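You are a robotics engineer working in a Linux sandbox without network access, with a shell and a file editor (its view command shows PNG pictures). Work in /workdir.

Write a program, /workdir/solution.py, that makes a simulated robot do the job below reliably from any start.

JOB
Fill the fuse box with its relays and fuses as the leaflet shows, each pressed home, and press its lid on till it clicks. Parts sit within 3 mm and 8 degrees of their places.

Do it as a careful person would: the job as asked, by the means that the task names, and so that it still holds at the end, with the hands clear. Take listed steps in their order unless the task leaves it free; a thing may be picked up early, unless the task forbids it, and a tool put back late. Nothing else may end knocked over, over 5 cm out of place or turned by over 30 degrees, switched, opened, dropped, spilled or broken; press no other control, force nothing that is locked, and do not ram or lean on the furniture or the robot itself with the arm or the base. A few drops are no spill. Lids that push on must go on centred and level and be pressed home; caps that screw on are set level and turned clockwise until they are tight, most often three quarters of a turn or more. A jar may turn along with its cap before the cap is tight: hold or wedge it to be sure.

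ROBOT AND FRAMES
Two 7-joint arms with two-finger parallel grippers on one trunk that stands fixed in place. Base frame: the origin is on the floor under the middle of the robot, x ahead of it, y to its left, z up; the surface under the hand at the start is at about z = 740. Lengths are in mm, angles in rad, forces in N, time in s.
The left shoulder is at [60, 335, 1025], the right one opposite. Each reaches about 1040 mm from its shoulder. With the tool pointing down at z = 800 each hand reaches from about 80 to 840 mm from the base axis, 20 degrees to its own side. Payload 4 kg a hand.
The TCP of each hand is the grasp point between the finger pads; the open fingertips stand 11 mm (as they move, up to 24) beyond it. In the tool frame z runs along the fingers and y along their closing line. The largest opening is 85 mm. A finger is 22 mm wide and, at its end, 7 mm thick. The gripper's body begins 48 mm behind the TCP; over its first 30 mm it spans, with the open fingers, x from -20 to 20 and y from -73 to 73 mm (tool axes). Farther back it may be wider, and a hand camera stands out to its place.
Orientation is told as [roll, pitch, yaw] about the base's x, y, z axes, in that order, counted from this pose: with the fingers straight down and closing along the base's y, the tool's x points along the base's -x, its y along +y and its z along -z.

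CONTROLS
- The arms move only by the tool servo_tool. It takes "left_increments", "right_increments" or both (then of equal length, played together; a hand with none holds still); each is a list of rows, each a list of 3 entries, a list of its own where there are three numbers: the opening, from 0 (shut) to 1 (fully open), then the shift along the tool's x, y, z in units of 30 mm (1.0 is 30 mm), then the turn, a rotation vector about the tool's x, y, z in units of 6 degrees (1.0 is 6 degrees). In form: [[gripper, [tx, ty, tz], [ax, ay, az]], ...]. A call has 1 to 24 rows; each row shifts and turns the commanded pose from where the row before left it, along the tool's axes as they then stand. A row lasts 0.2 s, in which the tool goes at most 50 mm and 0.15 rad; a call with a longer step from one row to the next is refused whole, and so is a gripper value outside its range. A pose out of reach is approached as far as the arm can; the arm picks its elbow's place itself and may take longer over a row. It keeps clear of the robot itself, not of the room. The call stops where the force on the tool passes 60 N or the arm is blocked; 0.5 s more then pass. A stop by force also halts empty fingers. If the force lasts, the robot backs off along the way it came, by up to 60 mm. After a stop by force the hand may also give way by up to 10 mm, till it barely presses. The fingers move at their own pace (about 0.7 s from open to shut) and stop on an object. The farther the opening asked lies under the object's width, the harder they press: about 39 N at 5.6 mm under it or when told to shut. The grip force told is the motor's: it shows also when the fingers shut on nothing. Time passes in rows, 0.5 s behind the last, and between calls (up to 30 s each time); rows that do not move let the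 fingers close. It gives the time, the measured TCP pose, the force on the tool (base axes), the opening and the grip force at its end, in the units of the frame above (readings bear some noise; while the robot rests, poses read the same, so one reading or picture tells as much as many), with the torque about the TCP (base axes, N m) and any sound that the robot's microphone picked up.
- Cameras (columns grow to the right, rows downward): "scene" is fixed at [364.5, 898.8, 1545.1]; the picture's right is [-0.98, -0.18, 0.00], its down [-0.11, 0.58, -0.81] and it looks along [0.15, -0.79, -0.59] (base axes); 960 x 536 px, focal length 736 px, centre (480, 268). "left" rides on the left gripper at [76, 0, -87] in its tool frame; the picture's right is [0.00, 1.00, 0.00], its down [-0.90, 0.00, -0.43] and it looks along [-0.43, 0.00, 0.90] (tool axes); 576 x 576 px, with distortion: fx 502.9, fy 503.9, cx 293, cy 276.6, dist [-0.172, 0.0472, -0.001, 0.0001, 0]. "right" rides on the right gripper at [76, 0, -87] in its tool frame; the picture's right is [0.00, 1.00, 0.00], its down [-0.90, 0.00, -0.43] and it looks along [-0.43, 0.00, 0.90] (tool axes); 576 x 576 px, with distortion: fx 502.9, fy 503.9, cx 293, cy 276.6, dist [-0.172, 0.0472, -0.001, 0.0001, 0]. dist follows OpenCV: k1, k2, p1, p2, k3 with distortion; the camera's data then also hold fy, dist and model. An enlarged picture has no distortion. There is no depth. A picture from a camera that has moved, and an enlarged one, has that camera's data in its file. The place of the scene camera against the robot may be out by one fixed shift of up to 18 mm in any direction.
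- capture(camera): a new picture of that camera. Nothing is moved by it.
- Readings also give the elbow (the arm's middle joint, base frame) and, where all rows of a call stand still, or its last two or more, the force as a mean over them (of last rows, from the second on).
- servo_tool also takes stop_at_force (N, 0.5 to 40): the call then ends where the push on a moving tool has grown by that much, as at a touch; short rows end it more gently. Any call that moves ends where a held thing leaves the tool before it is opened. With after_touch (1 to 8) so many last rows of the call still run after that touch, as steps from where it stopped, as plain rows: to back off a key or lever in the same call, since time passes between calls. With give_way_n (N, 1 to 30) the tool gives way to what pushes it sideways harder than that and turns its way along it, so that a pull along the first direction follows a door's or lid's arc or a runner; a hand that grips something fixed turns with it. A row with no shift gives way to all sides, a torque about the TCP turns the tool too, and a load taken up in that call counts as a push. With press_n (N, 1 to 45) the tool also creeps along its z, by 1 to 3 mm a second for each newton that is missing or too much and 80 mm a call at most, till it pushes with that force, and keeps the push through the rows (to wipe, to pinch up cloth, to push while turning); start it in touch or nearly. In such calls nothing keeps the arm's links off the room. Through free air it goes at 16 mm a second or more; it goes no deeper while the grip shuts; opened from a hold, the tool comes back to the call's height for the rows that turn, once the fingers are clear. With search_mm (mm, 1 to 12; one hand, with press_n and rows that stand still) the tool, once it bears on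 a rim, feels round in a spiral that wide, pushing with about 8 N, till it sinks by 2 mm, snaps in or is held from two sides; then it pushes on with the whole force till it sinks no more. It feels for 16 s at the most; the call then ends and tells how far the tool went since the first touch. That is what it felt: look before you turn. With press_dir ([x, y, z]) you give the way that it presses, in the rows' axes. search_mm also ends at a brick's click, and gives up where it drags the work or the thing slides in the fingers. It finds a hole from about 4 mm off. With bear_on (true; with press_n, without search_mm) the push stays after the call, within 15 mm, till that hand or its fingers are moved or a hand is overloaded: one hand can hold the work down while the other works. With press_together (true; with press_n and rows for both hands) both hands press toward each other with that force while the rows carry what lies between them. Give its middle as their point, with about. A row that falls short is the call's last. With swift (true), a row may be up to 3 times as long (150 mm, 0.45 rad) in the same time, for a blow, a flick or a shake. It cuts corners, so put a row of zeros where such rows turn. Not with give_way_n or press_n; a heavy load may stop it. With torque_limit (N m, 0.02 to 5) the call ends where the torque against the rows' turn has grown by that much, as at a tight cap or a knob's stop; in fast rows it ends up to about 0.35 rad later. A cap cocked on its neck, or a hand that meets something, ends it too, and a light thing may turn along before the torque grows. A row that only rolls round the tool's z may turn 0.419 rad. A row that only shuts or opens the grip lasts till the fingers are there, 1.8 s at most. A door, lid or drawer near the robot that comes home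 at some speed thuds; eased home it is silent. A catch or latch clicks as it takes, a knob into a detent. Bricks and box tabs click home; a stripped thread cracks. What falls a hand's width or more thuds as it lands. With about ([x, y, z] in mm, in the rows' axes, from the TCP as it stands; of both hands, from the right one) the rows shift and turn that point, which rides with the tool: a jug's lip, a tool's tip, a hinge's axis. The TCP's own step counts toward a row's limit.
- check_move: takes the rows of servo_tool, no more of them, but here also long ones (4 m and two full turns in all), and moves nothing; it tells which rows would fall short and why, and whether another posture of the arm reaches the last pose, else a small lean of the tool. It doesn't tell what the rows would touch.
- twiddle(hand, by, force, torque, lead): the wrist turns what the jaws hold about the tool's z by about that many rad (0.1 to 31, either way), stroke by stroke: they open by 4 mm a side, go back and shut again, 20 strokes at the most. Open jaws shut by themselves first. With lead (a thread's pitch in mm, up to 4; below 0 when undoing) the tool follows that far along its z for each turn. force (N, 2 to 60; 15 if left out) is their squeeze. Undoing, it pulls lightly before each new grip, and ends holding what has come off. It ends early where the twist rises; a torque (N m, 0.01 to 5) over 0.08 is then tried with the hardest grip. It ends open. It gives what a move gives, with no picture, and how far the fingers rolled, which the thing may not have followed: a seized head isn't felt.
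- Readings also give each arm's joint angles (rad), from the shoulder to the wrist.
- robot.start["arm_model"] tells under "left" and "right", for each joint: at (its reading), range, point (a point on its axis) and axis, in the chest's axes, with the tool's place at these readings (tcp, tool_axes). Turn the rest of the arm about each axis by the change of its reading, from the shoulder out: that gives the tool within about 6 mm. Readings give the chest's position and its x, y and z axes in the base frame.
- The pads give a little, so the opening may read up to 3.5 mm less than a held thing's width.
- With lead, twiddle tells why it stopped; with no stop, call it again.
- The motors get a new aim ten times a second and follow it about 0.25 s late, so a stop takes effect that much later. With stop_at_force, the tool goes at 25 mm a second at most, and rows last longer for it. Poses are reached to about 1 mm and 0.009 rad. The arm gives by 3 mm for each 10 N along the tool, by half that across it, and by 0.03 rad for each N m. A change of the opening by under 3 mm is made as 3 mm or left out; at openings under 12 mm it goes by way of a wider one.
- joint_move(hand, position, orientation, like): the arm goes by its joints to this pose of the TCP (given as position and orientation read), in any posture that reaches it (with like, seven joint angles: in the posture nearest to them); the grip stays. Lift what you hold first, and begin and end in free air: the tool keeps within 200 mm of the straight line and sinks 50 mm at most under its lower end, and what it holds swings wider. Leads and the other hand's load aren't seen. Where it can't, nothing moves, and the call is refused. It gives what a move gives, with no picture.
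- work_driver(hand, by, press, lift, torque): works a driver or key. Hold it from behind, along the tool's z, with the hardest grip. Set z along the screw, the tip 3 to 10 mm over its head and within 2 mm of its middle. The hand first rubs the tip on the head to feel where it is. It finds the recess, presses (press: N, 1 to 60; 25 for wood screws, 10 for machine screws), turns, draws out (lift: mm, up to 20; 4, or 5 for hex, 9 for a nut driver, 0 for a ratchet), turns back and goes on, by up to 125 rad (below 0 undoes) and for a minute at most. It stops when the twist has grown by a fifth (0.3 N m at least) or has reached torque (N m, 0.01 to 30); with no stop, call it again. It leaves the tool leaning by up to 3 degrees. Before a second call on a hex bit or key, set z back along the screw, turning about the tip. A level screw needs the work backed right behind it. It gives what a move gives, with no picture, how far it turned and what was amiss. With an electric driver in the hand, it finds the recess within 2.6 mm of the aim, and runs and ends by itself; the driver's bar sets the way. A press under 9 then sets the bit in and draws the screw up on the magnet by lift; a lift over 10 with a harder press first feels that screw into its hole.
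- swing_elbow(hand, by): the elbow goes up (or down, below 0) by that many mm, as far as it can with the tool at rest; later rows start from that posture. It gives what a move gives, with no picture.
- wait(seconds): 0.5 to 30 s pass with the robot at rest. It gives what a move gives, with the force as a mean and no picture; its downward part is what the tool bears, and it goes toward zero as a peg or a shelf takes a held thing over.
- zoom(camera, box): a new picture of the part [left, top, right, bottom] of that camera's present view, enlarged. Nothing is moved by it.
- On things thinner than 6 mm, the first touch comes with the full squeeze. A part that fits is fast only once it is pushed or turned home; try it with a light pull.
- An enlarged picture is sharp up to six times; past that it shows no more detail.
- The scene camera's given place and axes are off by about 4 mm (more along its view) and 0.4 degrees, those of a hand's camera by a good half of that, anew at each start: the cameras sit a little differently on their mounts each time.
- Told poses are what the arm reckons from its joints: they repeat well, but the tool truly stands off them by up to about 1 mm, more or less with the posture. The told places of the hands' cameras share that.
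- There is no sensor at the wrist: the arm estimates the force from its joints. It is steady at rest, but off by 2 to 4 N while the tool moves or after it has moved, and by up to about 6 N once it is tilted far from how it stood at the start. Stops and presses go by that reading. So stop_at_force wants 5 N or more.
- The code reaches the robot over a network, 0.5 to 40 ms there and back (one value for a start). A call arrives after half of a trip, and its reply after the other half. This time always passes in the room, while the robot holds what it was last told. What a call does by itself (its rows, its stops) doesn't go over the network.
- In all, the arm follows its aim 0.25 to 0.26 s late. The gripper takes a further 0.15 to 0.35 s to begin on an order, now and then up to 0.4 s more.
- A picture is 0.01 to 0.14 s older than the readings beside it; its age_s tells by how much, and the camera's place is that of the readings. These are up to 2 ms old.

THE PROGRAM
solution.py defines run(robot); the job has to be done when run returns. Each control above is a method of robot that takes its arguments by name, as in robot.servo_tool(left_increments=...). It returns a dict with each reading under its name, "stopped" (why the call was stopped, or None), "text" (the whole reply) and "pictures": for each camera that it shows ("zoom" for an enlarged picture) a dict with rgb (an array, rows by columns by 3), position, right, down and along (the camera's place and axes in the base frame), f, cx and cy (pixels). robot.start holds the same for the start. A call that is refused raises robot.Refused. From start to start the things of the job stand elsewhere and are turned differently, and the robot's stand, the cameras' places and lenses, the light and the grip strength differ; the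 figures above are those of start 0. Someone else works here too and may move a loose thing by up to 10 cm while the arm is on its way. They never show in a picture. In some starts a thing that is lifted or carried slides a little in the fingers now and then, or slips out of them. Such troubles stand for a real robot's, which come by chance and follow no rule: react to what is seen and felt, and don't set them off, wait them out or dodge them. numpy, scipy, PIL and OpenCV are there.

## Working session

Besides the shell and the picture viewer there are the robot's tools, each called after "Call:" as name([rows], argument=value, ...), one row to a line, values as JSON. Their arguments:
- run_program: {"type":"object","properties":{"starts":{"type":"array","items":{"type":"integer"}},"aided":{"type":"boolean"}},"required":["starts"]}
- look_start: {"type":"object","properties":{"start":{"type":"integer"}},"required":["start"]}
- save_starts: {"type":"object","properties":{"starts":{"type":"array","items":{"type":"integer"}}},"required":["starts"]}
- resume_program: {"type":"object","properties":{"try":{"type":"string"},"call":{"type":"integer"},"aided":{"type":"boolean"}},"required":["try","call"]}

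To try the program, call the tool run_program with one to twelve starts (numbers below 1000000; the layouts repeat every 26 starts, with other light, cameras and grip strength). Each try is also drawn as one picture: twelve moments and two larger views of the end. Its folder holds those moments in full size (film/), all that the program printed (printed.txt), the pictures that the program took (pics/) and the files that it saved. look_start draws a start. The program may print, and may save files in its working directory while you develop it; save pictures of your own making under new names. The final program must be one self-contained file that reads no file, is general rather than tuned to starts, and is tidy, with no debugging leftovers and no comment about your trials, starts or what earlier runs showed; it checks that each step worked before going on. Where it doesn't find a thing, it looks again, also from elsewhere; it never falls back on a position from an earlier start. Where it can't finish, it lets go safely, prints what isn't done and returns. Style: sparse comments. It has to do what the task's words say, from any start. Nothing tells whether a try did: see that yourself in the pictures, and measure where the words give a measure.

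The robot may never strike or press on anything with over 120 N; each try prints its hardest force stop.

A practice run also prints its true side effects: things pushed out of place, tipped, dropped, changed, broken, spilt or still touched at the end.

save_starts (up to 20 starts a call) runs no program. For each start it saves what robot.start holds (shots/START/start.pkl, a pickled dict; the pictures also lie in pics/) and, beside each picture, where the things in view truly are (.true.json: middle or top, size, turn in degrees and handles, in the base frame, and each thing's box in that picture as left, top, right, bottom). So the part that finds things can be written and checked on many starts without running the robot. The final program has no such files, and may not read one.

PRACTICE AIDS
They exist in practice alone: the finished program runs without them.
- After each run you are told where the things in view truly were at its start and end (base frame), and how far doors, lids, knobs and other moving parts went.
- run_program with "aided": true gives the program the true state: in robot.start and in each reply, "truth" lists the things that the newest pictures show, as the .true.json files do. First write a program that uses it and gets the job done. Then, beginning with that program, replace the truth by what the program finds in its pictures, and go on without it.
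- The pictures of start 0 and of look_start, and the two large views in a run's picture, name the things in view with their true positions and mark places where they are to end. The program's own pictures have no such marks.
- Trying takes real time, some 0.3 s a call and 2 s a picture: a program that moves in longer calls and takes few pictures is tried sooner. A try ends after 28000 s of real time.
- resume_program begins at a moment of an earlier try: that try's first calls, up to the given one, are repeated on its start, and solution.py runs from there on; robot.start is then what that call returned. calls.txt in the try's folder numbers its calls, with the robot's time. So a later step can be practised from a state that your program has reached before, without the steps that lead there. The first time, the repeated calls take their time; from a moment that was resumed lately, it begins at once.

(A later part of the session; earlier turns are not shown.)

```bash
cd /workdir; cat src/f_scene.py
```

```text
# ---------------------------------------------------------------- the scene

TABLE_X, TABLE_Y = (-370, 330), (-560, 540)
LID_EDGES = outline([LID.mark], LID.half[2], 2)
TABLE = block((-900, 900), (-900, 900), (TABLE_LEVEL - 200, TABLE_LEVEL))
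WALLS = [block((-900, 900), (-900, -640), (-200, 900)), block((340, 900), (-900, 900), (-200, 900))]
LEAFLET = block((0, 30), (-210, 210), (0, 297))


def slab(x, y, dx, dy, level):
    return block((x - dx / 2, x + dx / 2), (y - dy / 2, y + dy / 2), (level - 0.5, level))


class Relief:
    """The height of the kit on a grid in its frame, with all that stands up widened by a margin."""
    STEP, LOW, HIGH = 0.5, np.array([-120, -370]), np.array([130, 370])

    def __init__(self, kit, shapes, margin):
        self.kit = kit
        height = np.full(((self.HIGH - self.LOW) / self.STEP).astype(int), TABLE_LEVEL, np.float32)
        for shape in shapes:
            corners = shape.corners()
            (i0, j0), (i1, j1) = ((corners[[0, -1], :2] - self.LOW) / self.STEP + 0.5).astype(int)
            height[i0:i1, j0:j1] = corners[-1, 2]
        disc = cv2.getStructuringElement(cv2.MORPH_ELLIPSE, (2 * round(abs(margin) / self.STEP) + 1,) * 2)
        self.height = (cv2.dilate if margin > 0 else cv2.erode)(height, disc)

    def clearance(self, points):
        local = (points - self.kit.p) @ self.kit.R
        i, j = np.moveaxis(((local[..., :2] - self.LOW) / self.STEP).astype(int), -1, 0)
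        return local[..., 2] - self.height.ravel()[np.ravel_multi_index((i, j), self.height.shape, mode="clip")]


class Scene:
    def __init__(self, kit):
        self.kit, self.box = kit, kit
        self.leaflet, self.lid = None, Part(LID, "black")
        self.parts = [Part(kind, colour, (x, y)) for step in STEPS for kind, colour, x, y in step]
        self.rng = np.random.default_rng(0)
        ground = ([BOARD, *FITTINGS, *FUSE_BOX[::-1], HOLDER] + [slab(*pocket, BOARD_LEVEL) for pocket in POCKETS]
                  + [slab(*pocket, HOLDER_LEVEL - 9.5) for pocket in SMALL_POCKETS])
        self.floor, self.core, self.reach = Relief(kit, [BOARD], -1.5), Relief(kit, ground, -1.5), Relief(kit, ground, 4)

    def seats(self, part):
        """Where the part belongs; a fuse goes in either way round."""
        return [self.box @ Pose([*part.place, part.kind.half[2] - part.kind.sunk], spin(Z, degrees))
                for degrees in ((0,) if part.kind.mark else (0, 180))]

    def follow(self, box):
        """Takes a new measurement of the box; where the board has slid, all that stands on it goes along."""
        if np.linalg.norm(box.p - self.kit.p) > 4:
            slide, board = box @ self.kit.inverse(), BOARD.at(self.kit).grown([0, 0, 60])
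            for part in self.parts + [self.lid]:
                if part.pose and board.distance(part.pose.p) < 0:
                    part.pose = slide @ part.pose
            self.kit = self.floor.kit = self.core.kit = self.reach.kit = box
        self.box = box

    def scenery(self, without=None):
        fixed = [(block(TABLE_X, TABLE_Y, (TABLE_LEVEL - 1, TABLE_LEVEL)), "table"), (BOARD, "board"),
                 (BOARD_LABEL, "plain"), (HOLDER, "shade"),
                 (slab(*HOLDER.pose.p[:2], *2 * HOLDER.half[:2], HOLDER_LEVEL + 0.05), "holder")]
        fixed += [(slab(*pocket, HOLDER_LEVEL + 0.1), "shade") for pocket in POCKETS + SMALL_POCKETS]
        fixed += [(shape, "plain") for shape in FITTINGS]
        shapes = [(shape.at(self.kit), paint) for shape, paint in fixed]
        shapes += [(shape.at(self.box), "plain" if without is self.lid else "black") for shape in FUSE_BOX]
        if self.leaflet:
            shapes.append((LEAFLET.at(self.leaflet), "any"))
        if self.lid.pose and without is not self.lid:
            shapes += [(shape, "black") for shape in self.lid.blocks()]
            shapes.append((slab(*LID.mark, LID.half[2] + 0.1).at(self.lid.pose), "yellow"))
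        return shapes

    def read(self, views, without=None, hand=()):
        return [Reading(view, self.scenery(without) + [(shape, "shade") for shape in hand]) for view in views]

    def others(self, part):
        """The things that may be taken for the part in a picture; none is as large as the lid."""
        others = [] if part is self.lid else [other for other in self.parts + [self.lid] if other.pose and other is not part]
        shapes = [b.grown(2 if other is self.lid else 0.4) for other in others for b in other.blocks()]
        return shapes + [LEAFLET.at(self.leaflet).grown(5)] if self.leaflet else shapes

    def room(self, tools, shapes, margin=0.0, without=None):
        """How far a hand stays from everything at these poses, with the things widened by a margin."""
        fixed = [b.grown([margin, margin, 0]) for b in [TABLE, BOARD, HOLDER] + FUSE_BOX + FITTINGS + WALLS]
        room = gap(fixed, shapes, self.kit.inverse() @ tools)
        if self.leaflet:
            room = np.minimum(room, gap([LEAFLET.grown(10 + margin)], shapes, self.leaflet.inverse() @ tools))
        for part in self.parts + [self.lid]:
            if part.pose and part is not without:
                near = np.linalg.norm(tools.p - part.pose.p, axis=1) < 170 + part.kind.radius
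                if near.any():
                    blocks = [b.grown([margin, margin, 0] if part.seated else margin) for b in part.kind.blocks]
                    room[near] = np.minimum(room[near], gap(blocks, shapes, part.pose.inverse() @ tools[near]))
        return room

    def explore(self, views):
        self.balance(self.read(views[::3]))
        self.find_leaflet(self.read(views))
        for guess, _ in self.candidates(views, self.lid):
            showing = [view for view in views if view.shows(guess.p[None])[0]]
            pose, self.lid.match, _ = self.settle(self.read(showing, self.lid), self.lid, guess)
            self.lid.pose = pose if self.lid.match > 0.35 else None
        self.locate(self.read(views))

    def balance(self, readings):
        """Sets each camera's colour cast by the table."""
        for arm in {reading.view.arm for reading in readings}:
            table = np.vstack([reading.table for reading in readings if reading.view.arm is arm]) + 0.01
            arm.cast = arm.cast * (np.median(table / table[:, 1:2], 0) / PAINTS["table"][0]).astype(np.float32)

    def find_leaflet(self, readings):
        x, y = np.arange(100, 340, 2), np.arange(-440, 440, 2)
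        points = self.kit(np.stack(np.meshgrid(x, y, TABLE_LEVEL + 1, indexing="ij"), -1)[:, :, 0])
        paper = self.votes(readings, points, lambda r: r.favour("holder"))
        foot = np.zeros((21, 231), np.float32)
        foot[:10], foot[10:, :10], foot[10:, -10:], foot[10:15, 10:-10] = -1, -1, -1, 2
        found = []
        for degrees in range(-20, 21):
            warp = cv2.getRotationMatrix2D((len(y) / 2, len(x) / 2), -degrees, 1)
            turned = cv2.warpAffine(paper.clip(0), warp, paper.shape[::-1])
            _, likeness, _, (j, i) = cv2.minMaxLoc(cv2.matchTemplate(turned, foot, cv2.TM_CCORR))
            j, i = cv2.invertAffineTransform(warp) @ [j + 115, i + 9.5, 1]
            found.append((likeness, self.kit @ Pose([x[0] + 2 * i, y[0] + 2 * j, TABLE_LEVEL], spin(Z, degrees) @ spin(Y, 30))))
        self.leaflet = max(found, key=lambda f: f[0])[1]

    @staticmethod
    def votes(readings, points, image, sights=None):
        total, count = np.full(points.shape[:-1], -0.2, np.float32), np.ones(points.shape[:-1], np.float32)
        for reading, (seen, pixels) in zip(readings, sights or Scene.sights(readings, points)):
            total[seen] += image(reading).ravel()[pixels]
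            count += seen
        return total / count

    @staticmethod
    def sights(readings, points):
        """For each picture, which of the points it shows and the numbers of their pixels."""
        def sight_of(reading, points):
            view = reading.view
            pixels = np.ravel_multi_index(np.round(view.project(points).T[::-1]).astype(int), view.open.shape, mode="clip").T
            seen = view.open.ravel()[pixels] * reading.depth.ravel()[pixels] > np.linalg.norm(points - view.camera.p, axis=-1) - 4
            return seen, np.int32(pixels[seen])
        rows = (zip(*[sight_of(reading, row) for row in points]) for reading in readings)
        return [(np.array(seen), np.concatenate(pixels)) for seen, pixels in rows]

    def likely_places(self, readings, points, sights, part):
        """The spots where most pictures show a patch of the part's size and colour."""
        others, middle = self.others(part), (points[0, 0, 0] + points[-1, -1, -1]) / 2

        def patches(reading):
            blur = 0.2 * part.kind.radius * reading.view.scale(middle)
            favour = np.minimum(reading.favour(part.colour), 1 - reading.view.cover(others))
            return cv2.GaussianBlur(favour, (0, 0), np.clip(blur, 1, 25))

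        votes = self.votes(readings, points, patches, sights)
        flat = votes.max(-1)
        peaks = np.argwhere((flat == ndimage.maximum_filter(flat, 2 * int(part.kind.radius / 5) + 1)) & (flat > -0.25))
        return [points[ij][votes[ij].argmax()] for ij in sorted(map(tuple, peaks), key=lambda ij: -flat[ij])]

    def grid(self, x, y):
        levels = [-41.5, -37, -33, -28, -23, -17.5, -12, -6, 3, 12]
        x, y = np.arange(max(x[0], TABLE_X[0] + 50), x[1], 3), np.arange(*y, 3)
        return np.float32(self.kit(np.stack(np.meshgrid(x, y, levels, indexing="ij"), -1)))

    def vacant(self, part, pose):
        return all(shape.distance(pose.p) > 1 for shape in self.others(part))

    def locate(self, readings):
        """Seeks all the parts, the bigger and the clearer ones first."""
        points, fits = self.grid((-290, 240), (-440, 480)), []
        sights = self.sights(readings, points)
        for kind, (extra, least) in itertools.product((CUBE, SLIM, LARGE, SMALL), ((1, 0.42), (7, 0.17))):
            wanted = [part for part in self.parts if part.kind is kind and not part.pose]
            for colour, part in {part.colour: part for part in wanted}.items():
                twins = [other for other in wanted if other.colour == colour]
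                for place in self.likely_places(readings, points, sights, part)[:len(twins) + extra]:
                    fits.append((*self.fit(readings, part, place), twins))
            for pose, match, twins in sorted(fits, key=lambda fit: -fit[1]):
                part = next((part for part in twins if not part.pose), None)
                if part and match > least and self.vacant(part, pose):
                    part.pose, part.match = pose, match
        DEBUG("found", [(str(p), p.pose and p.pose.p.round().tolist(), round(float(p.match), 2)) for p in self.parts + [self.lid]])

    def candidates(self, views, part, place=None, reach=135):
        """The poses that a part may have about a place, with their matches, the best first."""
        if len(views) < 2:
            return []
        readings = self.read(views, part)
        if part is self.lid:
            spots = [self.dark_patch(readings)] + ([] if place is None else [np.r_[place[:2], z] for z in (770, 810)])
        else:
            points = self.grid(*(self.kit.inverse()(place)[:2, None] + [-reach, reach]))
            spots = self.likely_places(readings, points, self.sights(readings, points), part)
        fits = sorted((self.fit(readings, part, spot) for spot in spots[:5]), key=lambda fit: -fit[1])
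        DEBUG("    candidates", [(p and p.p.round().tolist(), round(float(m), 2)) for p, m in fits])
        return [(pose, match) for pose, match in fits[:2] if match > 0.1 and self.vacant(part, pose)]

    def dark_patch(self, readings):
        """Where the pictures show most black beside the fuse box."""
        x, y = np.arange(-290, 280, 4), np.arange(-560, 520, 4)
        points = self.kit(np.stack(np.meshgrid(x, y, BOARD_LEVEL + 2 * LID.half[2], indexing="ij"), -1)[:, :, 0])
        others = self.others(self.lid) + [b.at(self.kit).grown(3) for b in FUSE_BOX]
        dark = self.votes(readings, points, lambda r: r.favour("black") * (1 - r.view.cover(others)))
        return points[np.unravel_index(cv2.blur(dark, (30, 30)).argmax(), dark.shape)] - Z * LID.half[2]

    def unrest(self, kind, p, R):
        """A cost for poses that sink into the ground, float over it or stand askew."""
        points = p[:, None] + kind.hull @ R.transpose(0, 2, 1)
        gaps, floor = self.core.clearance(points), self.floor.clearance(points[:, 27:]).min(1)
        askew = np.degrees(np.arccos(np.abs(R[:, 2]).max(1).clip(0, 1)))
        return (0.04 * np.clip(-gaps[:, :27].min(1) - 1, 0, 4) + 0.003 * np.clip(-gaps[:, 27:].min(1) - 1, 0, 4)
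                + 0.03 * np.clip(-floor - 1, 0, 4) + 0.02 * np.clip(self.reach.clearance(points).min(1) - 1.5, 0, 4)
                + 0.004 * np.clip(gaps.min(1) - 1, 0, 4) + 0.025 * askew / (askew + 8))

    def fit(self, readings, part, place):
        """The part's pose near a place, however it lies, and how well the pictures bear it out."""
        kind, rng = part.kind, self.rng
        evidence = Evidence(readings, part, place, 24 / kind.radius ** 0.9, self.others(part))
        if evidence.count < min(3, len(readings)):
            return None, 0
        penalty = partial(self.unrest, kind)
        flat = spin(Z, rng.uniform(0, 360, 500)) @ Rotation.create_group("O").as_matrix()[rng.integers(24, size=500)]
        R = np.vstack([flat, Rotation.random(700, rng).as_matrix()])
        p = place + rng.normal(0, 0.1 * kind.radius, (len(R), 3))
        size = kind.radius / 12
        p, R = evolve(partial(evidence.score, trim=False, penalty=penalty), p, R,
                      [(keep, size * s, 0.13 * s) for keep, s in ((40, 1.5), (30, 1.3), (20, 1), (14, 0.8), (8, 0.6), (5, 0.5), (3, 0.4))], rng)
        R = np.vstack([r @ kind.likenesses for r in R[:2]])
        p = np.repeat(p[:2], len(kind.likenesses), 0)
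        p, R = evolve(partial(evidence.score, trim=True, penalty=penalty), p, R,
                      [(keep, size * s, 0.1 * s) for keep, s in ((16, 0.6), (12, 0.5), (6, 0.4), (4, 0.3), (2, 0.2), (1, 0.15))], rng)
        pose = Pose(p[0], R[0])
        return pose, evidence.match(pose) - 2 * penalty(p[:1], R[:1])[0]

    def refine(self, readings, part, guess, penalty, loose=1.0, turns=None, drops=(0,), freedom=1):
        """Sharpens a pose by close pictures. Gives the pose, the match and the lead over other ways round."""
        kind = part.kind
        turns = kind.likenesses if turns is None else turns

        def alike(R, other):
            return (angle(R[..., 2], other[:, 2]) < 40) & ((angle(R[..., 0], other[:, 0]) < 40) | (not kind.mark))

        def cost(p, R):
            return penalty(p, R) + min(part.lead, 0.06) * ~alike(R, guess.R)

        p, R = np.repeat(guess.p - np.outer(drops, Z), len(turns), 0), np.tile(guess.R @ turns, (len(drops), 1, 1))
        size = np.sqrt(kind.radius / 12)
        for sharpness, schedule in ((24, [(32, 1.2 * loose), (24, 0.8 * loose), (16, 0.6), (12, 0.5)]),
                                    (52, [(12, 0.4), (8, 0.3), (8, 0.2), (8, 0.12), (8, 0.08)])):
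            evidence = Evidence(readings, part, p[0], sharpness / kind.radius ** 0.8, self.others(part))
            if not evidence.count:
                return guess, 0, 0
            score = partial(evidence.score, trim=True, penalty=cost, bar=0.4)
            p, R = evolve(score, p, R, [(keep, size * s, 0.1 * s / size) for keep, s in schedule], self.rng, freedom)
        marks, pose = score(p, R), Pose(p[0], R[0])
        return pose, evidence.match(pose), marks[0] - np.max(marks[~alike(R, pose.R)], initial=marks[0] - 0.1)

    def settle(self, readings, part, guess):
        """Likewise for a lying part, which is taken to lie flat unless the pictures speak against it."""
        penalty = partial(self.unrest, part.kind)
        pose, match, lead = self.refine(readings, part, guess, penalty, drops=(0, 3))
        R = levelling(pose.R) @ pose.R
        flat = Pose(pose.p - Z * (self.core.clearance(pose.p) + (part.kind.hull @ R[2]).min()), R)
        flat, flat_match, _ = self.refine(readings, part, flat, penalty, 1, np.eye(3)[None], freedom=[1, 1, 0.15, 0, 0, 1])
        costs = penalty(np.array([pose.p, flat.p]), np.array([pose.R, flat.R]))
        DEBUG("      free", round(match, 2), "flat", round(flat_match, 2), costs, "askew", degrees_between(R, pose.R).round(), "dz", round(pose.p[2] - flat.p[2], 1))
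        return (flat, flat_match, lead) if flat_match - 2 * costs[1] + 0.1 > match - 2 * costs[0] else (pose, match, lead)
```

```bash
cd /workdir; cat src/h_job.py | head -420
```

```text
# ---------------------------------------------------------------- the job

CRUISE = BOX_TOP + 85
TIME_LIMIT = 5000
# How well it is known how the part sits in the fingers.
SURE, UNSURE, ROUGH = range(3)
# Survey views: place in the kit's frame, azimuth, incline and distance.
SURVEY = {"right": [(0, 0, 0, 18.5, 190), (-90, -100, 0, 20, 350), (70, -80, 0, 28, 350), (30, -250, 0, 15, 340),
                    (0, 0, -90, 18.5, 190), (60, -140, 180, 3, 350), (60, 90, 180, 3, 340), (40, 70, 90, 25, 330),
                    (-90, 100, 90, 28, 340), (0, 0, 90, 30, 200)],
          "left": [(-110, 240, 0, 22, 350), (70, 250, 0, 30, 350), (0, 30, -30, 42, 270), (70, 290, 180, 5, 330),
                   (-70, 210, 180, 18, 330), (60, 230, -80, 25, 330), (-100, 220, -80, 25, 330), (0, 30, -90, 30, 290),
                   (0, 30, -60, 30, 240)]}
# To search: the middles of the table's stretches, and the azimuths, inclines and distances of the views of each.
STRETCHES = np.array(list(itertools.product((350, 570, 780), range(-500, 421, 230))))
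ROUND = ((0, 35, 330), (70, 28, 330), (180, 8, 330), (-70, 28, 330), (0, 12, 280))


def between_pads(tool, guess, slack):
    """A cost for poses of a held part that the pads would not allow."""
    closing = tool.R[:, 1]

    def penalty(p, R):
        misses = np.array([np.degrees(np.arccos(np.abs(closing @ R)[:, :2].max(1).clip(0, 1))) / 1.5,
                           (p - tool.p) @ closing / slack, np.linalg.norm(p - guess.p, axis=1) / 3])
        return 0.01 * np.sum(misses ** 2 / (1 + np.abs(misses)), 0)
    return penalty


class Job:
    def __init__(self, robot):
        self.rig = Rig(robot)
        self.arms = (self.rig.left, self.rig.right)
        self.scene = None
        self.holder = self.load = self.hold = None
        self.doubt = SURE

    def other(self, arm):
        return self.arms[arm is self.arms[0]]

    # ---- moving

    def bodies(self, arm, tools):
        """The hand and its load, each as poses and blocks."""
        hand = tools, fingers(max(arm.width, arm.opening)) + HAND_BODY
        return [hand, (tools @ self.hold.tool.inverse(), self.load.kind.blocks)] if arm is self.holder else [hand]

    def room(self, arm, tools):
        other, rooms = self.other(arm), []
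        for poses, shapes in self.bodies(arm, tools):
            rooms += [gap(blocks, shapes, pose.inverse() @ poses) for pose, blocks in self.bodies(other, other.pose)]
            rooms += [self.scene.room(poses, shapes, 0, self.load)] if self.scene else []
        return np.min(rooms, 0)

    def best_way(self, arm, goal):
        """Of several ways to a pose the first that is clear and that the joints allow: its flaw, poses and elbow swings."""
        def raised(pose):
            return arm.within_reach(pose + Z * max(level - pose.p[2], 0))

        def closeness(way):
            poses = stack([start] + arm.route(way + [goal], 12))
            room, span = self.room(arm, poses), arm.posture(poses.p, poses.R)[0]
            return max(min(room[0], room[-1], 14) - 1 - room.min(), 0) + max(span.max() - max(span[0], 726), 0) / 12

        start, joints, aside = arm.pose, np.array(arm.read("joint angles")), [450, 200 * arm.side, 960]
        level = max(CRUISE, goal.p[2] + 4) if self.load and self.load.kind is LID else CRUISE
        ways = [[], [start.back(40), goal.back(40)]] if np.linalg.norm(goal.p - start.p) < 150 else []
        ways += [[raised(start), raised(goal)], [raised(start), raised(Pose(start.p, goal.R)), raised(goal)]]
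        ways += [[raised(start.back(60)), Pose(aside, R), raised(goal.back(60))] for R in (goal.R, self.parking(arm).R, start.R)]
        best, allowed = (np.inf,), np.clip(arm.linkage.unease(joints[None])[0] + 0.1, 1, 1.5)
        for flaw, way in sorted(zip(map(closeness, ways), ways), key=lambda pair: pair[0]):
            if flaw < best[0]:
                poses = arm.route(way + [goal])
                unease, swings = arm.linkage.rehearse(joints, poses)
                best = min(best, (flaw + 5 * (unease > allowed) * unease, poses, swings), key=lambda plan: plan[0])
        return best

    def travel(self, arm, goal):
        for attempt in range(3):
            flaw, poses, swings = self.best_way(arm, goal)
            if flaw > 5 or attempt == 2:
                DEBUG("   change posture", arm.name, round(flaw, 1), arm.pose.p, goal.p, np.degrees(arm.read("joint angles")).round(), np.array(arm.posture(goal.p, goal.R)))
                self.change_posture(arm, goal)
                flaw, poses, swings = self.best_way(arm, goal)
                DEBUG("     now", round(flaw, 1), arm.pose.p, np.degrees(arm.read("joint angles")).round())
            arrived = arm.glide(poses, swings)
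            blocked = self.rig.state["stopped"]
            if not arrived: DEBUG("   travel stopped", arm.name, blocked, goal.p, arm.pose.p, np.array(arm.posture(goal.p, goal.R)), arm.read("joint angles"))
            self.check_load()
            if arrived or not blocked and np.linalg.norm(gap_between(arm.pose, goal) / np.repeat([6, 0.04], 3)) < 1:
                return
            if blocked:
                arm.move(arm.within_reach(arm.pose.back(25) + Z * 25))
        arm.missed.append(goal)
        raise Trouble(f"the {arm.name} hand does not get there")

    def change_posture(self, arm, goal):
        def high(pose):
            return arm.within_reach(Pose([np.clip(pose.p[0], 450, 520), pose.p[1], 970], pose.R))

        arm.move(arm.pose.back(40) + Z * 20, high(arm.pose))
        parking = self.parking(arm)
        any(arm.swing_to(pose) for pose in (high(goal), high(parking), high(Pose(arm.pose.p, parking.R)), parking + Z * 150))
        self.check_load()

    @staticmethod
    def parking(arm):
        return Pose([380, 400 * arm.side, 930], spin(Z, -90 * arm.side) @ DOWN)

    def park(self, arm):
        if np.linalg.norm(arm.pose.p - self.parking(arm).p) > 20:
            self.travel(arm, self.parking(arm))

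    def check_load(self):
        """Follows the held part, and tells when it has shifted in the fingers or gone from them."""
        if not self.holder:
            return
        arm, part = self.holder, self.load
        part.pose = arm.pose @ self.hold.tool.inverse()
        if not arm.holds or arm.emptied:
            self.holder = self.load = None
            part.lost = True
            raise Trouble(f"the {part} has slipped out of the fingers")
        if self.doubt < ROUGH and not self.grips(arm, self.hold):
            self.doubt = ROUGH
            raise Trouble(f"the {part} has turned in the fingers")

    @staticmethod
    def grips(arm, hold):
        return -3.6 < arm.width - hold.width < 1.5

    # ---- looking

    def look_from(self, arm, place, azimuth, incline, distance, rolls=(0, 45, -45, 90, -90, 180)):
        poses = stack([view_pose(place, azimuth, incline, distance, roll) for roll in rolls])
        cost = effort(arm, poses) + np.abs(rolls) / 400 + NEVER * (self.room(arm, poses) < 20)
        if cost.min() >= NEVER:
            return []
        arm.opening = 85
        try:
            self.travel(arm, poses[cost.argmin()])
        except Trouble:
            return []
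        return [arm.look()]

    def find_box(self):
        arm = self.rig.right
        self.park(self.rig.left)
        for place in (None, (620, -150), (620, 50), (620, -350), (480, -150)):
            for view in self.look_from(arm, np.r_[place, BOX_TOP], 0, 18, 360) if place else [arm.look()]:
                below = view.on_level(view.centre * [1, 0.8], BOX_TOP) if place else [620, -150, BOX_TOP]
                likeness, box = match_box(view, Pose(below), 200, range(-12, 13, 3))
                DEBUG("box", likeness, box.p)
                if likeness > 0.4:
                    return box
        raise Trouble("the fuse box is not in sight")

    def tour(self, kit):
        views = []
        for arm in self.arms[::-1]:
            self.park(self.other(arm))
            for k, (x, y, *way) in enumerate(SURVEY[arm.name]):
                rolled = {"rolls": (90, -90, -135)} if arm is self.rig.left and k == 8 else {}
                views += self.look_from(arm, kit([x, y, -14]), *way, **rolled)
        return views

    def survey(self):
        kit = self.find_box()
        views = self.tour(kit)
        self.scene = Scene(calibrate(views, kit))
        self.scene.explore(views)

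    def overhead(self, place):
        """The arm that best reaches over a place, and a pose for it there."""
        tools = Pose(place, spin(Z, range(0, 360, 30)) @ DOWN).back(25)
        costs = [effort(arm, tools) + degrees_between(tools.R, arm.pose.R) / 300 + np.linalg.norm(place - arm.shoulder) / 100
                 for arm in self.arms]
        which, yaw = np.unravel_index(np.argmin(costs), np.shape(costs))
        return self.arms[which], tools[yaw]

    def search(self, part):
        """Looks for a part stretch by stretch, beginning where it was last."""
        scene = self.scene
        last = part.pose.p if part.pose else scene.kit([-50, 180, 0])
        places = [last[:2]] + sorted(STRETCHES, key=lambda place: np.linalg.norm(place - last[:2]))
        for place in np.c_[places, [BOX_TOP - 30] * len(places)]:
            part.pose, arm = None, self.overhead(place)[0]
            self.park(self.other(arm))
            home = np.degrees(np.arctan2(*(place - arm.shoulder)[1::-1]))
            views = [view for azimuth, *way in ROUND for view in self.look_from(arm, place, home + azimuth, *way)]
            for pose, match in scene.candidates(views, part, place):
                part.pose, part.match, part.lead, part.lost = pose, match, 0, False
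                arm, final = self.overhead(pose.p)
                with suppress(Trouble):
                    return self.study(arm, part, final)
        part.pose = None
        raise Trouble(f"the {part} is not in sight")

    def close_looks(self, arm, part, final, way):
        """Two enlarged pictures of the part from different sides, ending near the pose that the hand is to take."""
        centre, arm.opening = part.pose.p, 85
        orbits = [(0, 0)] + list(itertools.product(range(0, 360, 45), (22, 42)))
        poses = stack([(final + way * rise).turned(spin(final.R @ spin(Z, azimuth) @ X, degrees), centre)
                       for rise in np.add((40, 65, 100), 110 * (part.kind is LID)) for azimuth, degrees in orbits])
        eyes = (poses @ CAMERA).p
        screens = [shape for shape, _ in self.scene.scenery(part)] + self.scene.others(part) + self.held_by(arm)
        screens = [shape for shape in screens if shape.distance(centre) < 90]
        points = part.pose(part.kind.skin[::9])
        cost = (effort(arm, poses) + 3 * crowding(self.room(arm, poses) / 5) + np.linalg.norm(poses.p - final.p, axis=1) / 250
                + degrees_between(poses.R, final.R) / 100 + (angle(eyes - centre, Z) / 70) ** 4
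                + [3 * hidden(eye, points, screens, 1.5).mean() for eye in eyes])
        rays = eyes - centre
        pairs = cost[:, None] + 1.3 * cost + 3 * (1 - angle(rays[:, None], rays) / 45).clip(0)
        if pairs.min() >= NEVER:
            raise Trouble(f"there is no close view of the {part}")
        views = []
        for k in np.unravel_index(pairs.argmin(), pairs.shape):
            self.travel(arm, poses[k])
            views.append(arm.look(centre, part.kind.radius * 1.3 + part.kind.pin_length + 8))
        return views

    def held_by(self, looker):
        return [shape.at(self.holder.pose) for shape in self.holder.hand()] if self.holder not in (None, looker) else []

    def study(self, arm, part, final):
        """Measures a lying part from close by."""
        scene, guess, enough = self.scene, part.pose, np.clip(part.match - 0.05, 0.36, 0.52)
        self.park(self.other(arm))
        views = self.close_looks(arm, part, final, way_out(final))
        readings = scene.read(views, part)
        pose, match, lead = scene.settle(readings, part, guess)
        SHOW("study", readings, part, guess, pose, match, lead)
        if match < 0.55:
            part.lead = 0
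            for other, _ in scene.candidates(views, part, guess.p, 30)[:1]:
                pose, match, lead = max((pose, match, lead), scene.settle(readings, part, other), key=lambda fit: fit[1])
                SHOW("restudy", readings, part, guess, pose, match, lead)
        if match < enough:
            part.lost = True
            raise Trouble(f"the {part} is no longer where it was")
        part.pose, part.match, part.lead = pose, match, lead

    def study_load(self, final):
        """The free hand measures the part that the other one holds."""
        part, looker = self.load, self.other(self.holder)
        views = self.close_looks(looker, part, final, -final.R[:, 2])
        self.check_load()
        readings = self.scene.read(views, part, self.held_by(looker))
        pose, match, lead = self.scene.refine(readings, part, part.pose, between_pads(self.holder.pose, part.pose, 1.2), 1.5)
        SHOW("held", readings, part, part.pose, pose, match, lead)
        if match < 0.35:
            self.doubt = ROUGH
            raise Trouble(f"the {part} does not sit in the fingers as it should")
        part.pose, part.lead = pose, lead
        self.hold = settled(part.kind, pose.inverse() @ self.holder.pose)

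    # ---- handling

    def choose(self, part, tries):
        """Plans how to pick a part up, and corrects the plan by a close look from there."""
        planner, shunned = Planner(self.scene, self.arms, part, 1 + 0.6 * len(tries)), partial(self.shunned, tries)
        pick = planner.pick(shunned)
        for _ in range(3):
            arm, planned = (pick.arm, part.pose @ pick.hold.tool) if pick.arm else self.overhead(part.pose.p)
            self.study(arm, part, planned)
            pick = planner.pick(lambda hand, tools: shunned(hand, tools) + (hand is not arm)
                                + degrees_between(tools.R, planned.R) / 200)
            if not pick.arm:
                raise Stuck(f"there is no room to take the {part}")
            if pick.arm is arm and degrees_between((part.pose @ pick.hold.tool).R, planned.R) < 50:
                break
        return pick

    def pick_up(self, part, tries):
        pick = self.choose(part, tries)
        arm, final = pick.arm, part.pose @ pick.hold.tool
        way = way_out(final)
        DEBUG("  pick", arm.name, round(pick.cost, 1), "rough" * pick.rough, "w", pick.hold.width, "bite", pick.hold.bite.round(1), "spare", pick.spare, "tilt", angle(final.R[:, 2], -Z).round())
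        tries.append((arm, final))
        self.park(self.other(arm))
        self.grasp(arm, part, final + way * -np.clip(4 - pick.hold.bite, 0, 1), way, pick, self.pinch)
        self.doubt = ROUGH if pick.rough or pick.hold.bite < 2.3 else SURE
        if not arm.move(arm.pose + 18 * way, step=4, stop_at_force=25) or not arm.holds:
            self.release(way)
            raise Trouble(f"the {part} does not come along")
        arm.move(arm.within_reach(arm.pose + Z * 35))
        self.check_load()

    @staticmethod
    def shunned(tries, arm, tools):
        """A cost for holds like those that have failed."""
        return sum(nearness(tools, pose, 4, 20) for hand, pose in tries if hand is arm)

    @staticmethod
    def pinch(part, pick):
        """Closes the more gently the less the pads bite on, as a hard squeeze would shoot the part out."""
        arm, hold = pick.arm, pick.hold
        firm = hold.width < 7 or hold.bite > 4.5 and not pick.rough
        arm.grip(0 if firm else max(hold.width - max(0.06 * hold.bite * part.kind.radius, 1.3), 0))
        while arm.opening > max(hold.width - (12 if pick.rough else 2), 0) and not arm.holds:
            arm.grip(max(arm.opening - 3.2, 0))

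    def grasp(self, arm, part, final, way, pick, close=None):
        """Closes a hand on the part; where it does not grip, the hand draws back."""
        hold = pick.hold
        arm.opening = hold.opening(pick.spare)
        self.travel(arm, final + 32 * way)
        arm.grip(arm.opening)
        depth = np.clip(np.max((part.pose(part.kind.skin) - final.p) @ way) + tip_reach(arm.opening) + 3, 8, 28)
        arm.move(final + depth * way, step=6)
        before = arm.pose.p - final.p - depth * way
        arm.move(final, step=4, stop_at_force=8)
        reached, force, stopped = arm.pose, arm.read("ft_force"), self.rig.state["stopped"]
        if np.linalg.norm(reached.p - final.p) < max(2.4, 1.5 + 0.2 * hold.bite):
            close(part, pick) if close else arm.grip(0)
            DEBUG("   grasp", "off", before @ final.R, (reached.p - final.p) @ final.R, (arm.pose.p - final.p) @ final.R, "F", force, arm.read("ft_force"), "width", arm.width, "of", hold.width, "asked", round(arm.opening, 1), "grip", arm.read("grip_force"), bool(stopped))
            if arm.holds and (pick.rough or self.grips(arm, hold)):
                tool = part.pose.inverse() @ reached
                self.holder, self.load, arm.emptied = arm, part, False
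                self.hold = Hold(tool, hold.width, hold.bite) if pick.rough else settled(part.kind, tool)
                return
            arm.grip(hold.opening(pick.spare))
        DEBUG("   grasp failed", "off", before @ final.R, (reached.p - final.p) @ final.R, "F", force, bool(stopped))
        arm.move(arm.within_reach(final + 35 * way), step=12)
        raise Trouble(f"the fingers did not close on the {part}")

    def release(self, way, spare=3.5):
        arm, self.holder, self.load = self.holder, None, None
        arm.grip(max(arm.width + 2 * spare + 1, 12.5))
        arm.move(arm.pose + 15 * way, arm.within_reach(arm.pose + 45 * way), step=15)

    def meeting(self, taker, take):
        """Where the part is to be for both hands to get at it."""
        giver, a, b = self.holder, self.hold.tool.R[:, 2], take.R[:, 2]
        upright = frame(-Z, -giver.side * Y) @ frame(a + b, a - b).T
        x, z, yaw, pitch, lean = np.array(list(itertools.product((410, 460), (835, 870, 910), range(-40, 41, 20), (-15, 0, 15, 30),
                                                                 (-15, 0, 15))), float).T
        poses = Pose(np.c_[x, 0 * x, z], spin(Z, yaw) @ spin(Y, -pitch) @ spin(X, lean) @ upright)
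        cost = (x + z) / 200 + (yaw / 60) ** 2 + (pitch / 40) ** 2 + (lean / 40) ** 2
        for arm, tools in ((giver, poses @ self.hold.tool), (taker, poses @ take), (taker, poses @ take.back(50))):
            cost += 2 * effort(arm, tools) + crowding(self.scene.room(tools, fingers(60) + HAND_BODY, 0, self.load) / 10)
        if cost.min() >= NEVER:
            self.doubt = ROUGH
            raise Trouble("the hands cannot meet")
        return poses[cost.argmin()]

    def present(self, take):
        """Shows the part to the free hand, which comes at it from the side given."""
        holder, looker = self.holder, self.other(self.holder)
        goal = self.meeting(looker, take) @ self.hold.tool
        far, askew = np.linalg.norm(goal.p - holder.pose.p), degrees_between(goal.R, holder.pose.R)
        if far > 5 or askew > 3:
            if np.linalg.norm(looker.pose.p - goal.p) < 150:
                looker.move(looker.pose.back(60))
            if far > 100 or askew > 45:
                self.park(looker)
            self.travel(holder, goal)
        self.study_load(self.load.pose @ take)

    def hand_over(self, planner):
        giver, taker, part = self.holder, self.other(self.holder), self.load

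        def awkward(tool):
            final = part.pose @ tool
            return min(effort(taker, final), 1.5) + degrees_between(final.R, taker.pose.R) / 200

        take = planner.next_hold(giver, self.hold)[1]
        for _ in range(3):
            self.present(take.tool)
            cost, take = planner.next_hold(giver, self.hold, awkward)
            if cost > planner.DETOUR:
                return
            final = part.pose @ take.tool
            if effort(taker, final) < 1.3 and degrees_between(final.R, taker.pose.R) < 70:
                break
        else:
            self.doubt = ROUGH
            raise Trouble(f"the other hand cannot get at the {part}")
        DEBUG("  hand over to", taker.name, round(cost, 1), "w", take.width, "bite", take.bite.round(1), "giver bite", self.hold.bite.round(1))
        given = self.hold
        spare = next(s for s in (6, 4.5, 3.5) if s == 3.5 or gap(given.hand(0), take.hand(s), (given.tool.inverse() @ take.tool)[None]) > 1.5)
        self.doubt += 1
        self.grasp(taker, part, final, -final.R[:, 2], Pick(cost, taker, take, spare))
        self.doubt = SURE
        giver.grip(given.opening(3.5))
        giver.move(giver.pose.back(15), giver.pose.back(60), step=15)
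        self.check_load()

    def put_down(self):
        """Lays the part on a free spot of the table that both hands reach."""
        arm, part, scene = self.holder, self.load, self.scene
        self.park(self.other(arm))
        self.check_load()
        level = levelling(part.pose.R)
        level = np.eye(3) if self.doubt == ROUGH or angle(level @ arm.pose.R[:, 2], -Z) > 40 else level
        level = swing(arm.pose.R[:, 2], -Z) if angle(level @ arm.pose.R[:, 2], -Z) > 51 else level
        x, y, yaw = np.array(list(itertools.product(range(340, 461, 20), range(-160, 161, 20), range(0, 360, 30))), float).T
        R = spin(Z, yaw) @ level @ part.pose.R
        lowest = min((part.kind.skin @ R[0, 2]).min(), min((b.corners() @ R[0, 2]).min() for b in
                                                           (f.at(self.hold.tool) for f in fingers(arm.width))))
        poses = Pose(np.c_[x, y, 0 * x + scene.kit.p[2] + TABLE_LEVEL - lowest], R)
        apart = np.min([shape.distance(poses.p) for shape in scene.others(part) + [BOARD.at(scene.kit)]], 0)
        tools = poses @ self.hold.tool
        cost = (effort(arm, tools) + (max(75, part.kind.radius + 15) - apart).clip(0) / 10 + np.hypot(x - 420, y - 40) / 300
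                + 0.5 * R[:, 1, 2] + degrees_between(tools.R, arm.pose.R) / 400)
        goal = tools[cost.argmin()]
        DEBUG("  put down", goal.p, apart[cost.argmin()].round())
        self.travel(arm, goal + Z * 25)
        arm.move(goal, step=3, stop_at_force=6)
        self.check_load()
        self.release(Z, 6)
        part.lead, part.match = 0, 1

    def measure_box(self, arm):
        scene = self.scene
        screens = [shape.grown(1) for part in scene.parts + [scene.lid] if part.pose for shape in part.blocks()]
        view = arm.look()
        stayed, slid = (fit_edges([view], MARK_EDGES, guess, [1.2, 1.2, 0.8, 0.002, 0.002, 0.008], (2, 1.4, 0.9), screens)
```

```bash
cd /workdir; head -8 runs/043_start121/debug.txt | cut -c1-900; head -8 runs/043_start125/debug.txt | cut -c1-900; cat runs/043_start121/printed.txt | cut -c1-600 | tail; sed -n 288,310p runs/043_start121/debug.txt | cut -c1-300
```

```text
box 0.6901997327804565 [ 595. -140.  784.]
calibration [ 598.59 -139.58  784.09] [ 0.   -0.01  0.94] [('l', array([-0.88,  1.71, -1.24, -2.35, -4.27,  4.44])), ('r', array([ 0.08,  1.35, -3.37, -3.17,  0.06,  0.52]))] [0.21 0.37 0.23 0.23 0.18 0.27 0.27 0.22 0.37 0.19 0.53 0.3  0.41 0.35 0.26 0.36 0.43 0.34 0.28]
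    candidates [([668.0, -372.0, 769.0], 0.75)]
      free 0.91 flat 0.9 [0. 0.] askew 0.0 dz -0.3
found [('black cube relay', [663.0, 79.0, 778.0], 0.56), ('dark green cube relay', [707.0, 194.0, 762.0], 0.58), ('black cube relay', [713.0, 36.0, 762.0], 0.48), ('grey cube relay', [702.0, 127.0, 762.0], 0.54), ('blue slim relay', [725.0, -69.0, 752.0], 0.55), ('brown slim relay', [732.0, 76.0, 747.0], 0.52), ('orange large fuse', [500.0, 156.0, 752.0], 0.57), ('red large fuse', [481.0, -28.0, 749.0], 0.72), ('green large fuse', [502.0, 65.0, 753.0], 0.61), ('red small fuse', [510.0, -96.0, 751.0], 0.53), ('blue small fuse', [663.0, 129.0, 758.0], 0.58), ('yellow small fuse', [579.0, -11.0, 751.0], 0.61), ('white small fuse', [524.0, -7.0, 751.0], 0.43), ('red small fuse', [502.0, 98.0, 751.0], 0.42), ('purple small fuse', [512.0, 232.0, 742.0], 0.55), ('blue small fuse', [651.0, 238.0, 743.0], 0.52), ('black lid', [668.0, -373.0, 769.0], 0.9)]
black cube relay [662.64  78.73 777.51] t 84.2
      free 0.7 flat 0.41 [0.   0.16] askew 1.0 dz 5.5
   #0 study shift [-0.02 -0.25 -0.05] turn [-0.15  1.44  0.78] flip 0 match 0.70 lead 0.036
box 0.6745483875274658 [646. -92. 784.]
   change posture left 5.6 [ 633.3  159.2 1002.2] [579.97 -23.88 921.24] [164. -53. 101.  71.  61.  86. 128.] [539.6   41.9   42.66   2.5 ]
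     now 0.0 [519.9 -23.6 969.5] [  8.  35. -51.  92.  47.  49. 135.]
calibration [648.94 -90.74 784.16] [-0.01 -0.01 -0.71] [('l', array([-0.99, -0.54,  3.45, -1.  , -4.09,  2.42])), ('r', array([-0.63,  1.08, -5.04, -0.31,  3.48,  4.75]))] [0.1  0.41 0.2  0.14 0.1  0.19 0.22 0.18 0.23 0.12 0.63 0.32 0.43 0.31 0.35 0.49 0.42 0.35 0.34]
    candidates [([688.0, -314.0, 770.0], 0.69)]
      free 0.81 flat 0.8 [0. 0.] askew 0.0 dz 0.8
found [('black cube relay', [796.0, 35.0, 754.0], 0.6), ('dark green cube relay', [714.0, 227.0, 778.0], 0.67), ('black cube relay', [806.0, -25.0, 754.0], 0.57), ('grey cube relay', [764.0, 147.0, 762.0], 0.5), ('blue slim relay', [651.0, 36.0, 756.0], 0.44), ('brown slim relay', [773.0, -121.0, 753.0], 0.57), ('orange large fuse', [559.0, 209.0, 753.0], 0.62), ('red large fuse', [653.0, 282.0, 748.0], 0.7), ('green large fuse', [557.0, 270.0, 750.0], 0.49), ('red small fuse', [532.0, -4.0, 745.0], 0.58), ('blue small fuse', [515.0, 42.0, 743.0], 0.54), ('yellow small fuse', [510.0, 283.0, 742.0], 0.56), ('white small fuse', [533.0, 116.0, 743.0], 0.55), ('red small fuse', [555.0, 156.0, 751.0], 0.53), ('purple small fuse', [603.0, 284.0, 743.0], 0.61), ('blue small fuse', [714.0, 177.0, 756.0], 0.56), ('black lid', [689.0, -315.0, 769.0], 0.8)]
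black cube relay [796.07  34.73 754.4 ] t 92.1
Not done: blue small fuse, black lid
   over [ -0.21  -0.31 -13.14] [-1.94 -7.21 -5.37] tilt 1.0 bite 4.1 grip 28.9
   touch 5.7 of 9.4 [-0.9, -0.3, 0.6] False
   search -1.1 [-0.2, -1.6, -0.1] [ 0.13 -0.71 -0.  ] : it sank and bears again, or is held fro True 1996.9
blue small fuse [662.89 128.68 757.59] t 2000.0
      free 0.41 flat 0.45 [0. 0.] askew 0.0 dz 1.3
   #48 study shift [ 2.87 -2.87 -7.04] turn [-0.02 -0.05 12.68] flip 180 match 0.45 lead 0.013
    candidates [([662.0, 129.0, 797.0], 0.01), ([633.0, 103.0, 745.0], -0.3), ([634.0, 104.0, 744.0], -0.31), ([633.0, 99.0, 745.0], -0.31), ([632.0, 108.0, 742.0], -0.32)]
  TROUBLE the blue small fuse is no longer where it was 2013.0 
    candidates [([662.0, 129.0, 758.0], 0.9), ([662.0, 78.0, 758.0], 0.84), ([607.0, 151.0, 760.0], 0.18), ([661.0, 175.0, 767.0], 0.04), ([661.0, 32.0, 767.0], 0.0)]
      free 0.66 flat 0.7 [0. 0.] askew 0.0 dz 1.1
   #49 study shift [ 2.3   1.16 -7.75] turn [-0.06  0.04  3.12] flip 180 match 0.70 lead 0.012
      free 0.71 flat 0.74 [0. 0.] askew 0.0 dz 0.1
   #50 study shift [ 0.48 -0.2  -0.01] turn [ 0.    0.   -0.37] flip 0 match 0.74 lead 0.024
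  TROUBLE there is no room to take the blue small fuse 2052.4 
  TROUBLE there is no room to take the blue small fuse 2052.4 
  TROUBLE there is no room to take the blue small fuse 2052.4 
  TROUBLE there is no room to take the blue small fuse 2052.4 
  TROUBLE there is no room to take the blue small fuse 2052.4 
  TROUBLE there is no room to take the blue small fuse 2052.4 
  TROUBLE there is no room to take the blue small fuse 2052.4 
blue small fuse [665.01 129.8  750.68] t 2052.4
      free 0.72 flat 0.74 [0. 0.] askew 0.0 dz 0.9
   #51 study shift [-0.95 -0.06  0.13] turn [-0.   -0.   -1.21] flip 180 match 0.74 lead 0.029
```

```bash
cd /workdir; sed -n 420,600p src/h_job.py; ls runs/043_start121/pics | head -5; ls runs/043_start121/film
```

```text
        stayed, slid = (fit_edges([view], MARK_EDGES, guess, [1.2, 1.2, 0.8, 0.002, 0.002, 0.008], (2, 1.4, 0.9), screens)
                        for guess in (scene.box, match_box(view, scene.box, 18, (-3, -1.5, 0, 1.5, 3))[1]))
        box, share = slid if slid[1] > stayed[1] + 0.12 else stayed
        DEBUG("   box", (scene.kit.inverse() @ box).p, turn_of(scene.kit.R.T @ box.R) * 1e3, round(share, 2))
        if share > 0.12:
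            scene.follow(box)

    def measure_lid(self, arm):
        """The hand's own camera finds the label of the lid that it holds."""
        lid = self.scene.lid
        pose, share = fit_edges([arm.look()], LID_EDGES, lid.pose, [3, 3, 0.7, 0.01, 0.01, 0.02], (6, 3, 1.5, 1))
        DEBUG("   lid in hand", (lid.pose.inverse() @ pose).p, turn_of(lid.pose.R.T @ pose.R) * 1e3, round(share, 2))
        if share > 0.2:
            lid.pose = pose
            self.hold = Hold(pose.inverse() @ arm.pose, self.hold.width, self.hold.bite)

    def measure_load(self, arm):
        """The hand's own camera checks on the part that it holds."""
        part = self.load
        readings = self.scene.read([arm.look(part.pose.p, part.kind.radius * 1.3 + part.kind.pin_length + 8)], part)
        pose, match, lead = self.scene.refine(readings, part, part.pose, between_pads(arm.pose, part.pose, 0.6), 1.5, np.eye(3)[None])
        SHOW("own", readings, part, part.pose, pose, match, lead) if match else 0
        if match > 0.42:
            self.hold = Hold(pose.inverse() @ arm.pose, self.hold.width, self.hold.bite)

    def insert(self, planner):
        arm, part, scene = self.holder, self.load, self.scene
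        way, depth = planner.best_seat(arm, self.hold), part.kind.pin_length + part.kind.sunk
        if arm.opening:
            arm.grip(0)
        self.park(self.other(arm))
        self.travel(arm, scene.seats(part)[way] @ self.hold.tool + Z * HOVER)
        if part is scene.lid:
            self.measure_lid(arm)
        else:
            self.measure_box(arm)
            self.measure_load(arm)
        seat = scene.seats(part)[way]
        home = seat @ self.hold.tool
        arm.move(home + Z * (depth + 14), step=8)
        arm.move(home + Z * (depth + 4), step=4)
        self.rig.heard = False
        DEBUG("   over", (arm.pose.p - home.p) @ home.R, turn_of(arm.pose.R @ home.R.T) * 1e3, "tilt", angle(home.R[:, 2], -Z).round(), "bite", self.hold.bite.round(1), "grip", arm.read("grip_force"))
        arm.move(home, step=1.5, stop_at_force=8)
        touch, rim = arm.pose, home.p[2] + (part.kind.pin_length or depth)
        DEBUG("   touch", round(arm.pose.p[2] - home.p[2], 1), "of", depth, arm.read("ft_force"), self.rig.heard)
        self.check_load()
        if (touch.p[2] > rim - 3 or part.kind is SMALL) and not self.rig.heard:
            found = arm.feel_in(16)
            DEBUG("   search", round(arm.pose.p[2] - home.p[2], 1), arm.read("ft_force"), (arm.pose.p - home.p) * [1, 1, 0] @ home.R, str(self.rig.state["stopped"])[29:70], self.rig.heard, self.rig.state["time"])
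            if not found and not self.rig.heard and arm.pose.p[2] < rim - 2.5:
                arm.move(Pose(np.r_[touch.p[:2], arm.pose.p[2]], touch.R), step=2)
        entered = arm.pose.p[2] < rim - 2.5
        if entered and not self.rig.heard:
            arm.push(arm.pose.p[2] - home.p[2] + 16, 30)
            DEBUG("   push", round(arm.pose.p[2] - home.p[2], 1), (arm.pose.p - home.p) * [1, 1, 0] @ home.R, arm.read("ft_force"), self.rig.heard)
        if entered or self.rig.heard:
            self.release(Z, 2.5)
            part.pose, part.seated = seat, self.rig.heard and part is not scene.lid
            return part.seated or self.press(part)
        arm.move(arm.within_reach(arm.pose + Z * HOVER), step=8)
        self.doubt, part.lead = self.doubt + 1, 0
        self.check_load()
        raise Trouble(f"the {part} did not go in")

    def press(self, part):
        """Presses a part that stands in its place home with the shut fingertips."""
        head = part.pose(Z * max(b.corners()[:, 2].max() for b in part.kind.blocks))
        tools = Pose(head, spin(Z, range(0, 360, 90)) @ part.pose.R @ DOWN).back(tip_reach(0))
        costs = [effort(arm, tools) + degrees_between(tools.R, arm.pose.R) / 300 + np.linalg.norm(arm.pose.p - head) / 300
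                 for arm in self.arms]
        which, yaw = np.unravel_index(np.argmin(costs), np.shape(costs))
        arm, home = self.arms[which], tools[yaw]
        self.park(self.other(arm))
        arm.opening = 0
        self.travel(arm, home + Z * 35)
        arm.grip(0)
        arm.move(home + Z * 14, step=6)
        arm.move(home + Z * -3, step=1.5, stop_at_force=7)
        DEBUG("   press from", round(arm.pose.p[2] - home.p[2], 1), arm.name, bool(self.rig.state["stopped"]), self.rig.heard)
        if arm.pose.p[2] - home.p[2] < part.kind.pin_length + part.kind.sunk - 1:
            arm.push(arm.pose.p[2] - home.p[2] + 18, 38)
        DEBUG("   pressed", round(arm.pose.p[2] - home.p[2], 1), arm.read("ft_force"), (arm.pose.p - home.p)[:2], self.rig.heard)
        pins_in = arm.pose.p[2] - home.p[2] < 0.7 * part.kind.pin_length
        arm.move(home + Z * 45, step=15)
        part.seated = self.rig.heard
        if not part.seated:
            part.pose, part.lead = part.pose + 4 * Z, 0.1 * pins_in
            raise Trouble(f"the {part} does not click")

    def advance(self, part, tries):
        """Takes the next step with a part."""
        if not self.holder:
            if part.lost or not part.pose:
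                self.search(part)
            return self.pick_up(part, tries)
        self.check_load()
        if self.doubt >= ROUGH:
            return self.put_down()
        planner = Planner(self.scene, self.arms, part)
        onward, take = planner.next_hold(self.holder, self.hold)
        if self.doubt and onward < NEVER:
            self.present(take.tool)
            onward = planner.next_hold(self.holder, self.hold)[0]
        costs = [planner.DETOUR, planner.seating_cost(self.holder, self.hold[None])[0], onward]
        DEBUG("  costs", np.round(costs, 1), "doubt", self.doubt)
        (self.put_down, partial(self.insert, planner), partial(self.hand_over, planner))[np.argmin(costs)]()

    def let_go(self):
        """Leaves the hands empty; at the last the part is set down right where it is."""
        for _ in range(3):
            with suppress(Trouble):
                return self.holder and self.put_down()
            self.doubt = ROUGH
        if arm := self.holder:
            arm.move(arm.pose + Z * (BOX_TOP + TABLE_LEVEL - arm.pose.p[2]), step=4, stop_at_force=6)
            self.load.pose, self.load.lost = arm.pose @ self.hold.tool.inverse(), True
            self.release(Z, 6)

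    def clear_way(self, part):
        """Takes the nearest loose part that can be taken away from beside this one."""
        loose = [other for other in self.scene.parts if other.pose and other is not part and not other.seated]
        for other in sorted(loose, key=lambda other: np.linalg.norm(other.pose.p - part.pose.p)):
            if np.linalg.norm(other.pose.p - part.pose.p) < 70 and Planner(self.scene, self.arms, other).pick().arm:
                DEBUG("  clearing", other)
                self.pick_up(other, [])
                return self.put_down()
        raise Stuck(f"there is no room to take the {part}")

    def install(self, part):
        tries, setbacks, hemmed_in = [], 0, False
        for _ in range(30):
            if part.seated or setbacks > 7 or self.rig.state["time"] > TIME_LIMIT:
                break
            try:
                if self.load not in (None, part):
                    self.put_down()
                elif hemmed_in:
                    hemmed_in = False
                    self.clear_way(part)
                else:
                    self.advance(part, tries)
            except (Trouble, ValueError) as trouble:
                DEBUG("  TROUBLE", trouble, self.rig.state["time"], "" if isinstance(trouble, Trouble) else "BUG " + __import__("traceback").format_exc())
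                setbacks, hemmed_in = setbacks + (1 if part.pose else 8), isinstance(trouble, Stuck)
        self.let_go()

    def fill(self):
        """Goes through the leaflet's steps in their order, the easiest part of each step first."""
        for kind, _ in itertools.product((CUBE, SLIM, LARGE, SMALL), range(3)):
            todo = [part for part in self.scene.parts if part.kind is kind and not part.seated]
            while todo:
                costs = []
                for part in todo:
                    costs.append(Planner(self.scene, self.arms, part).pick().cost if part.pose else 50)
                    if costs[-1] < 4.5:
                        break
                part = todo.pop(np.argmin(costs))
                DEBUG(part, part.pose and part.pose.p, "t", self.rig.state["time"])
                self.install(part)

    def work(self):
        self.survey()
        self.fill()
        if all(part.seated for part in self.scene.parts):
            DEBUG("lid", "t", self.rig.state["time"])
            self.install(self.scene.lid)
        for arm in self.arms:
            self.park(arm)


def run(robot):
    job = Job(robot)
    try:
        job.work()
    except Trouble as trouble:
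        print(f"Stopped: {trouble}.")
    undone = [str(part) for part in job.scene.parts + [job.scene.lid] if not part.seated] if job.scene else ["everything"]
    if undone:
        print("Not done:", ", ".join(undone))
000_left.json
000_left.png
000_right.json
000_right.png
000_scene.json
00_0s.png
01_49s.png
02_136s.png
03_191s.png
04_308s.png
05_476s.png
06_743s.png
07_973s.png
08_1207s.png
09_1411s.png
10_1739s.png
11_2084s.png
```

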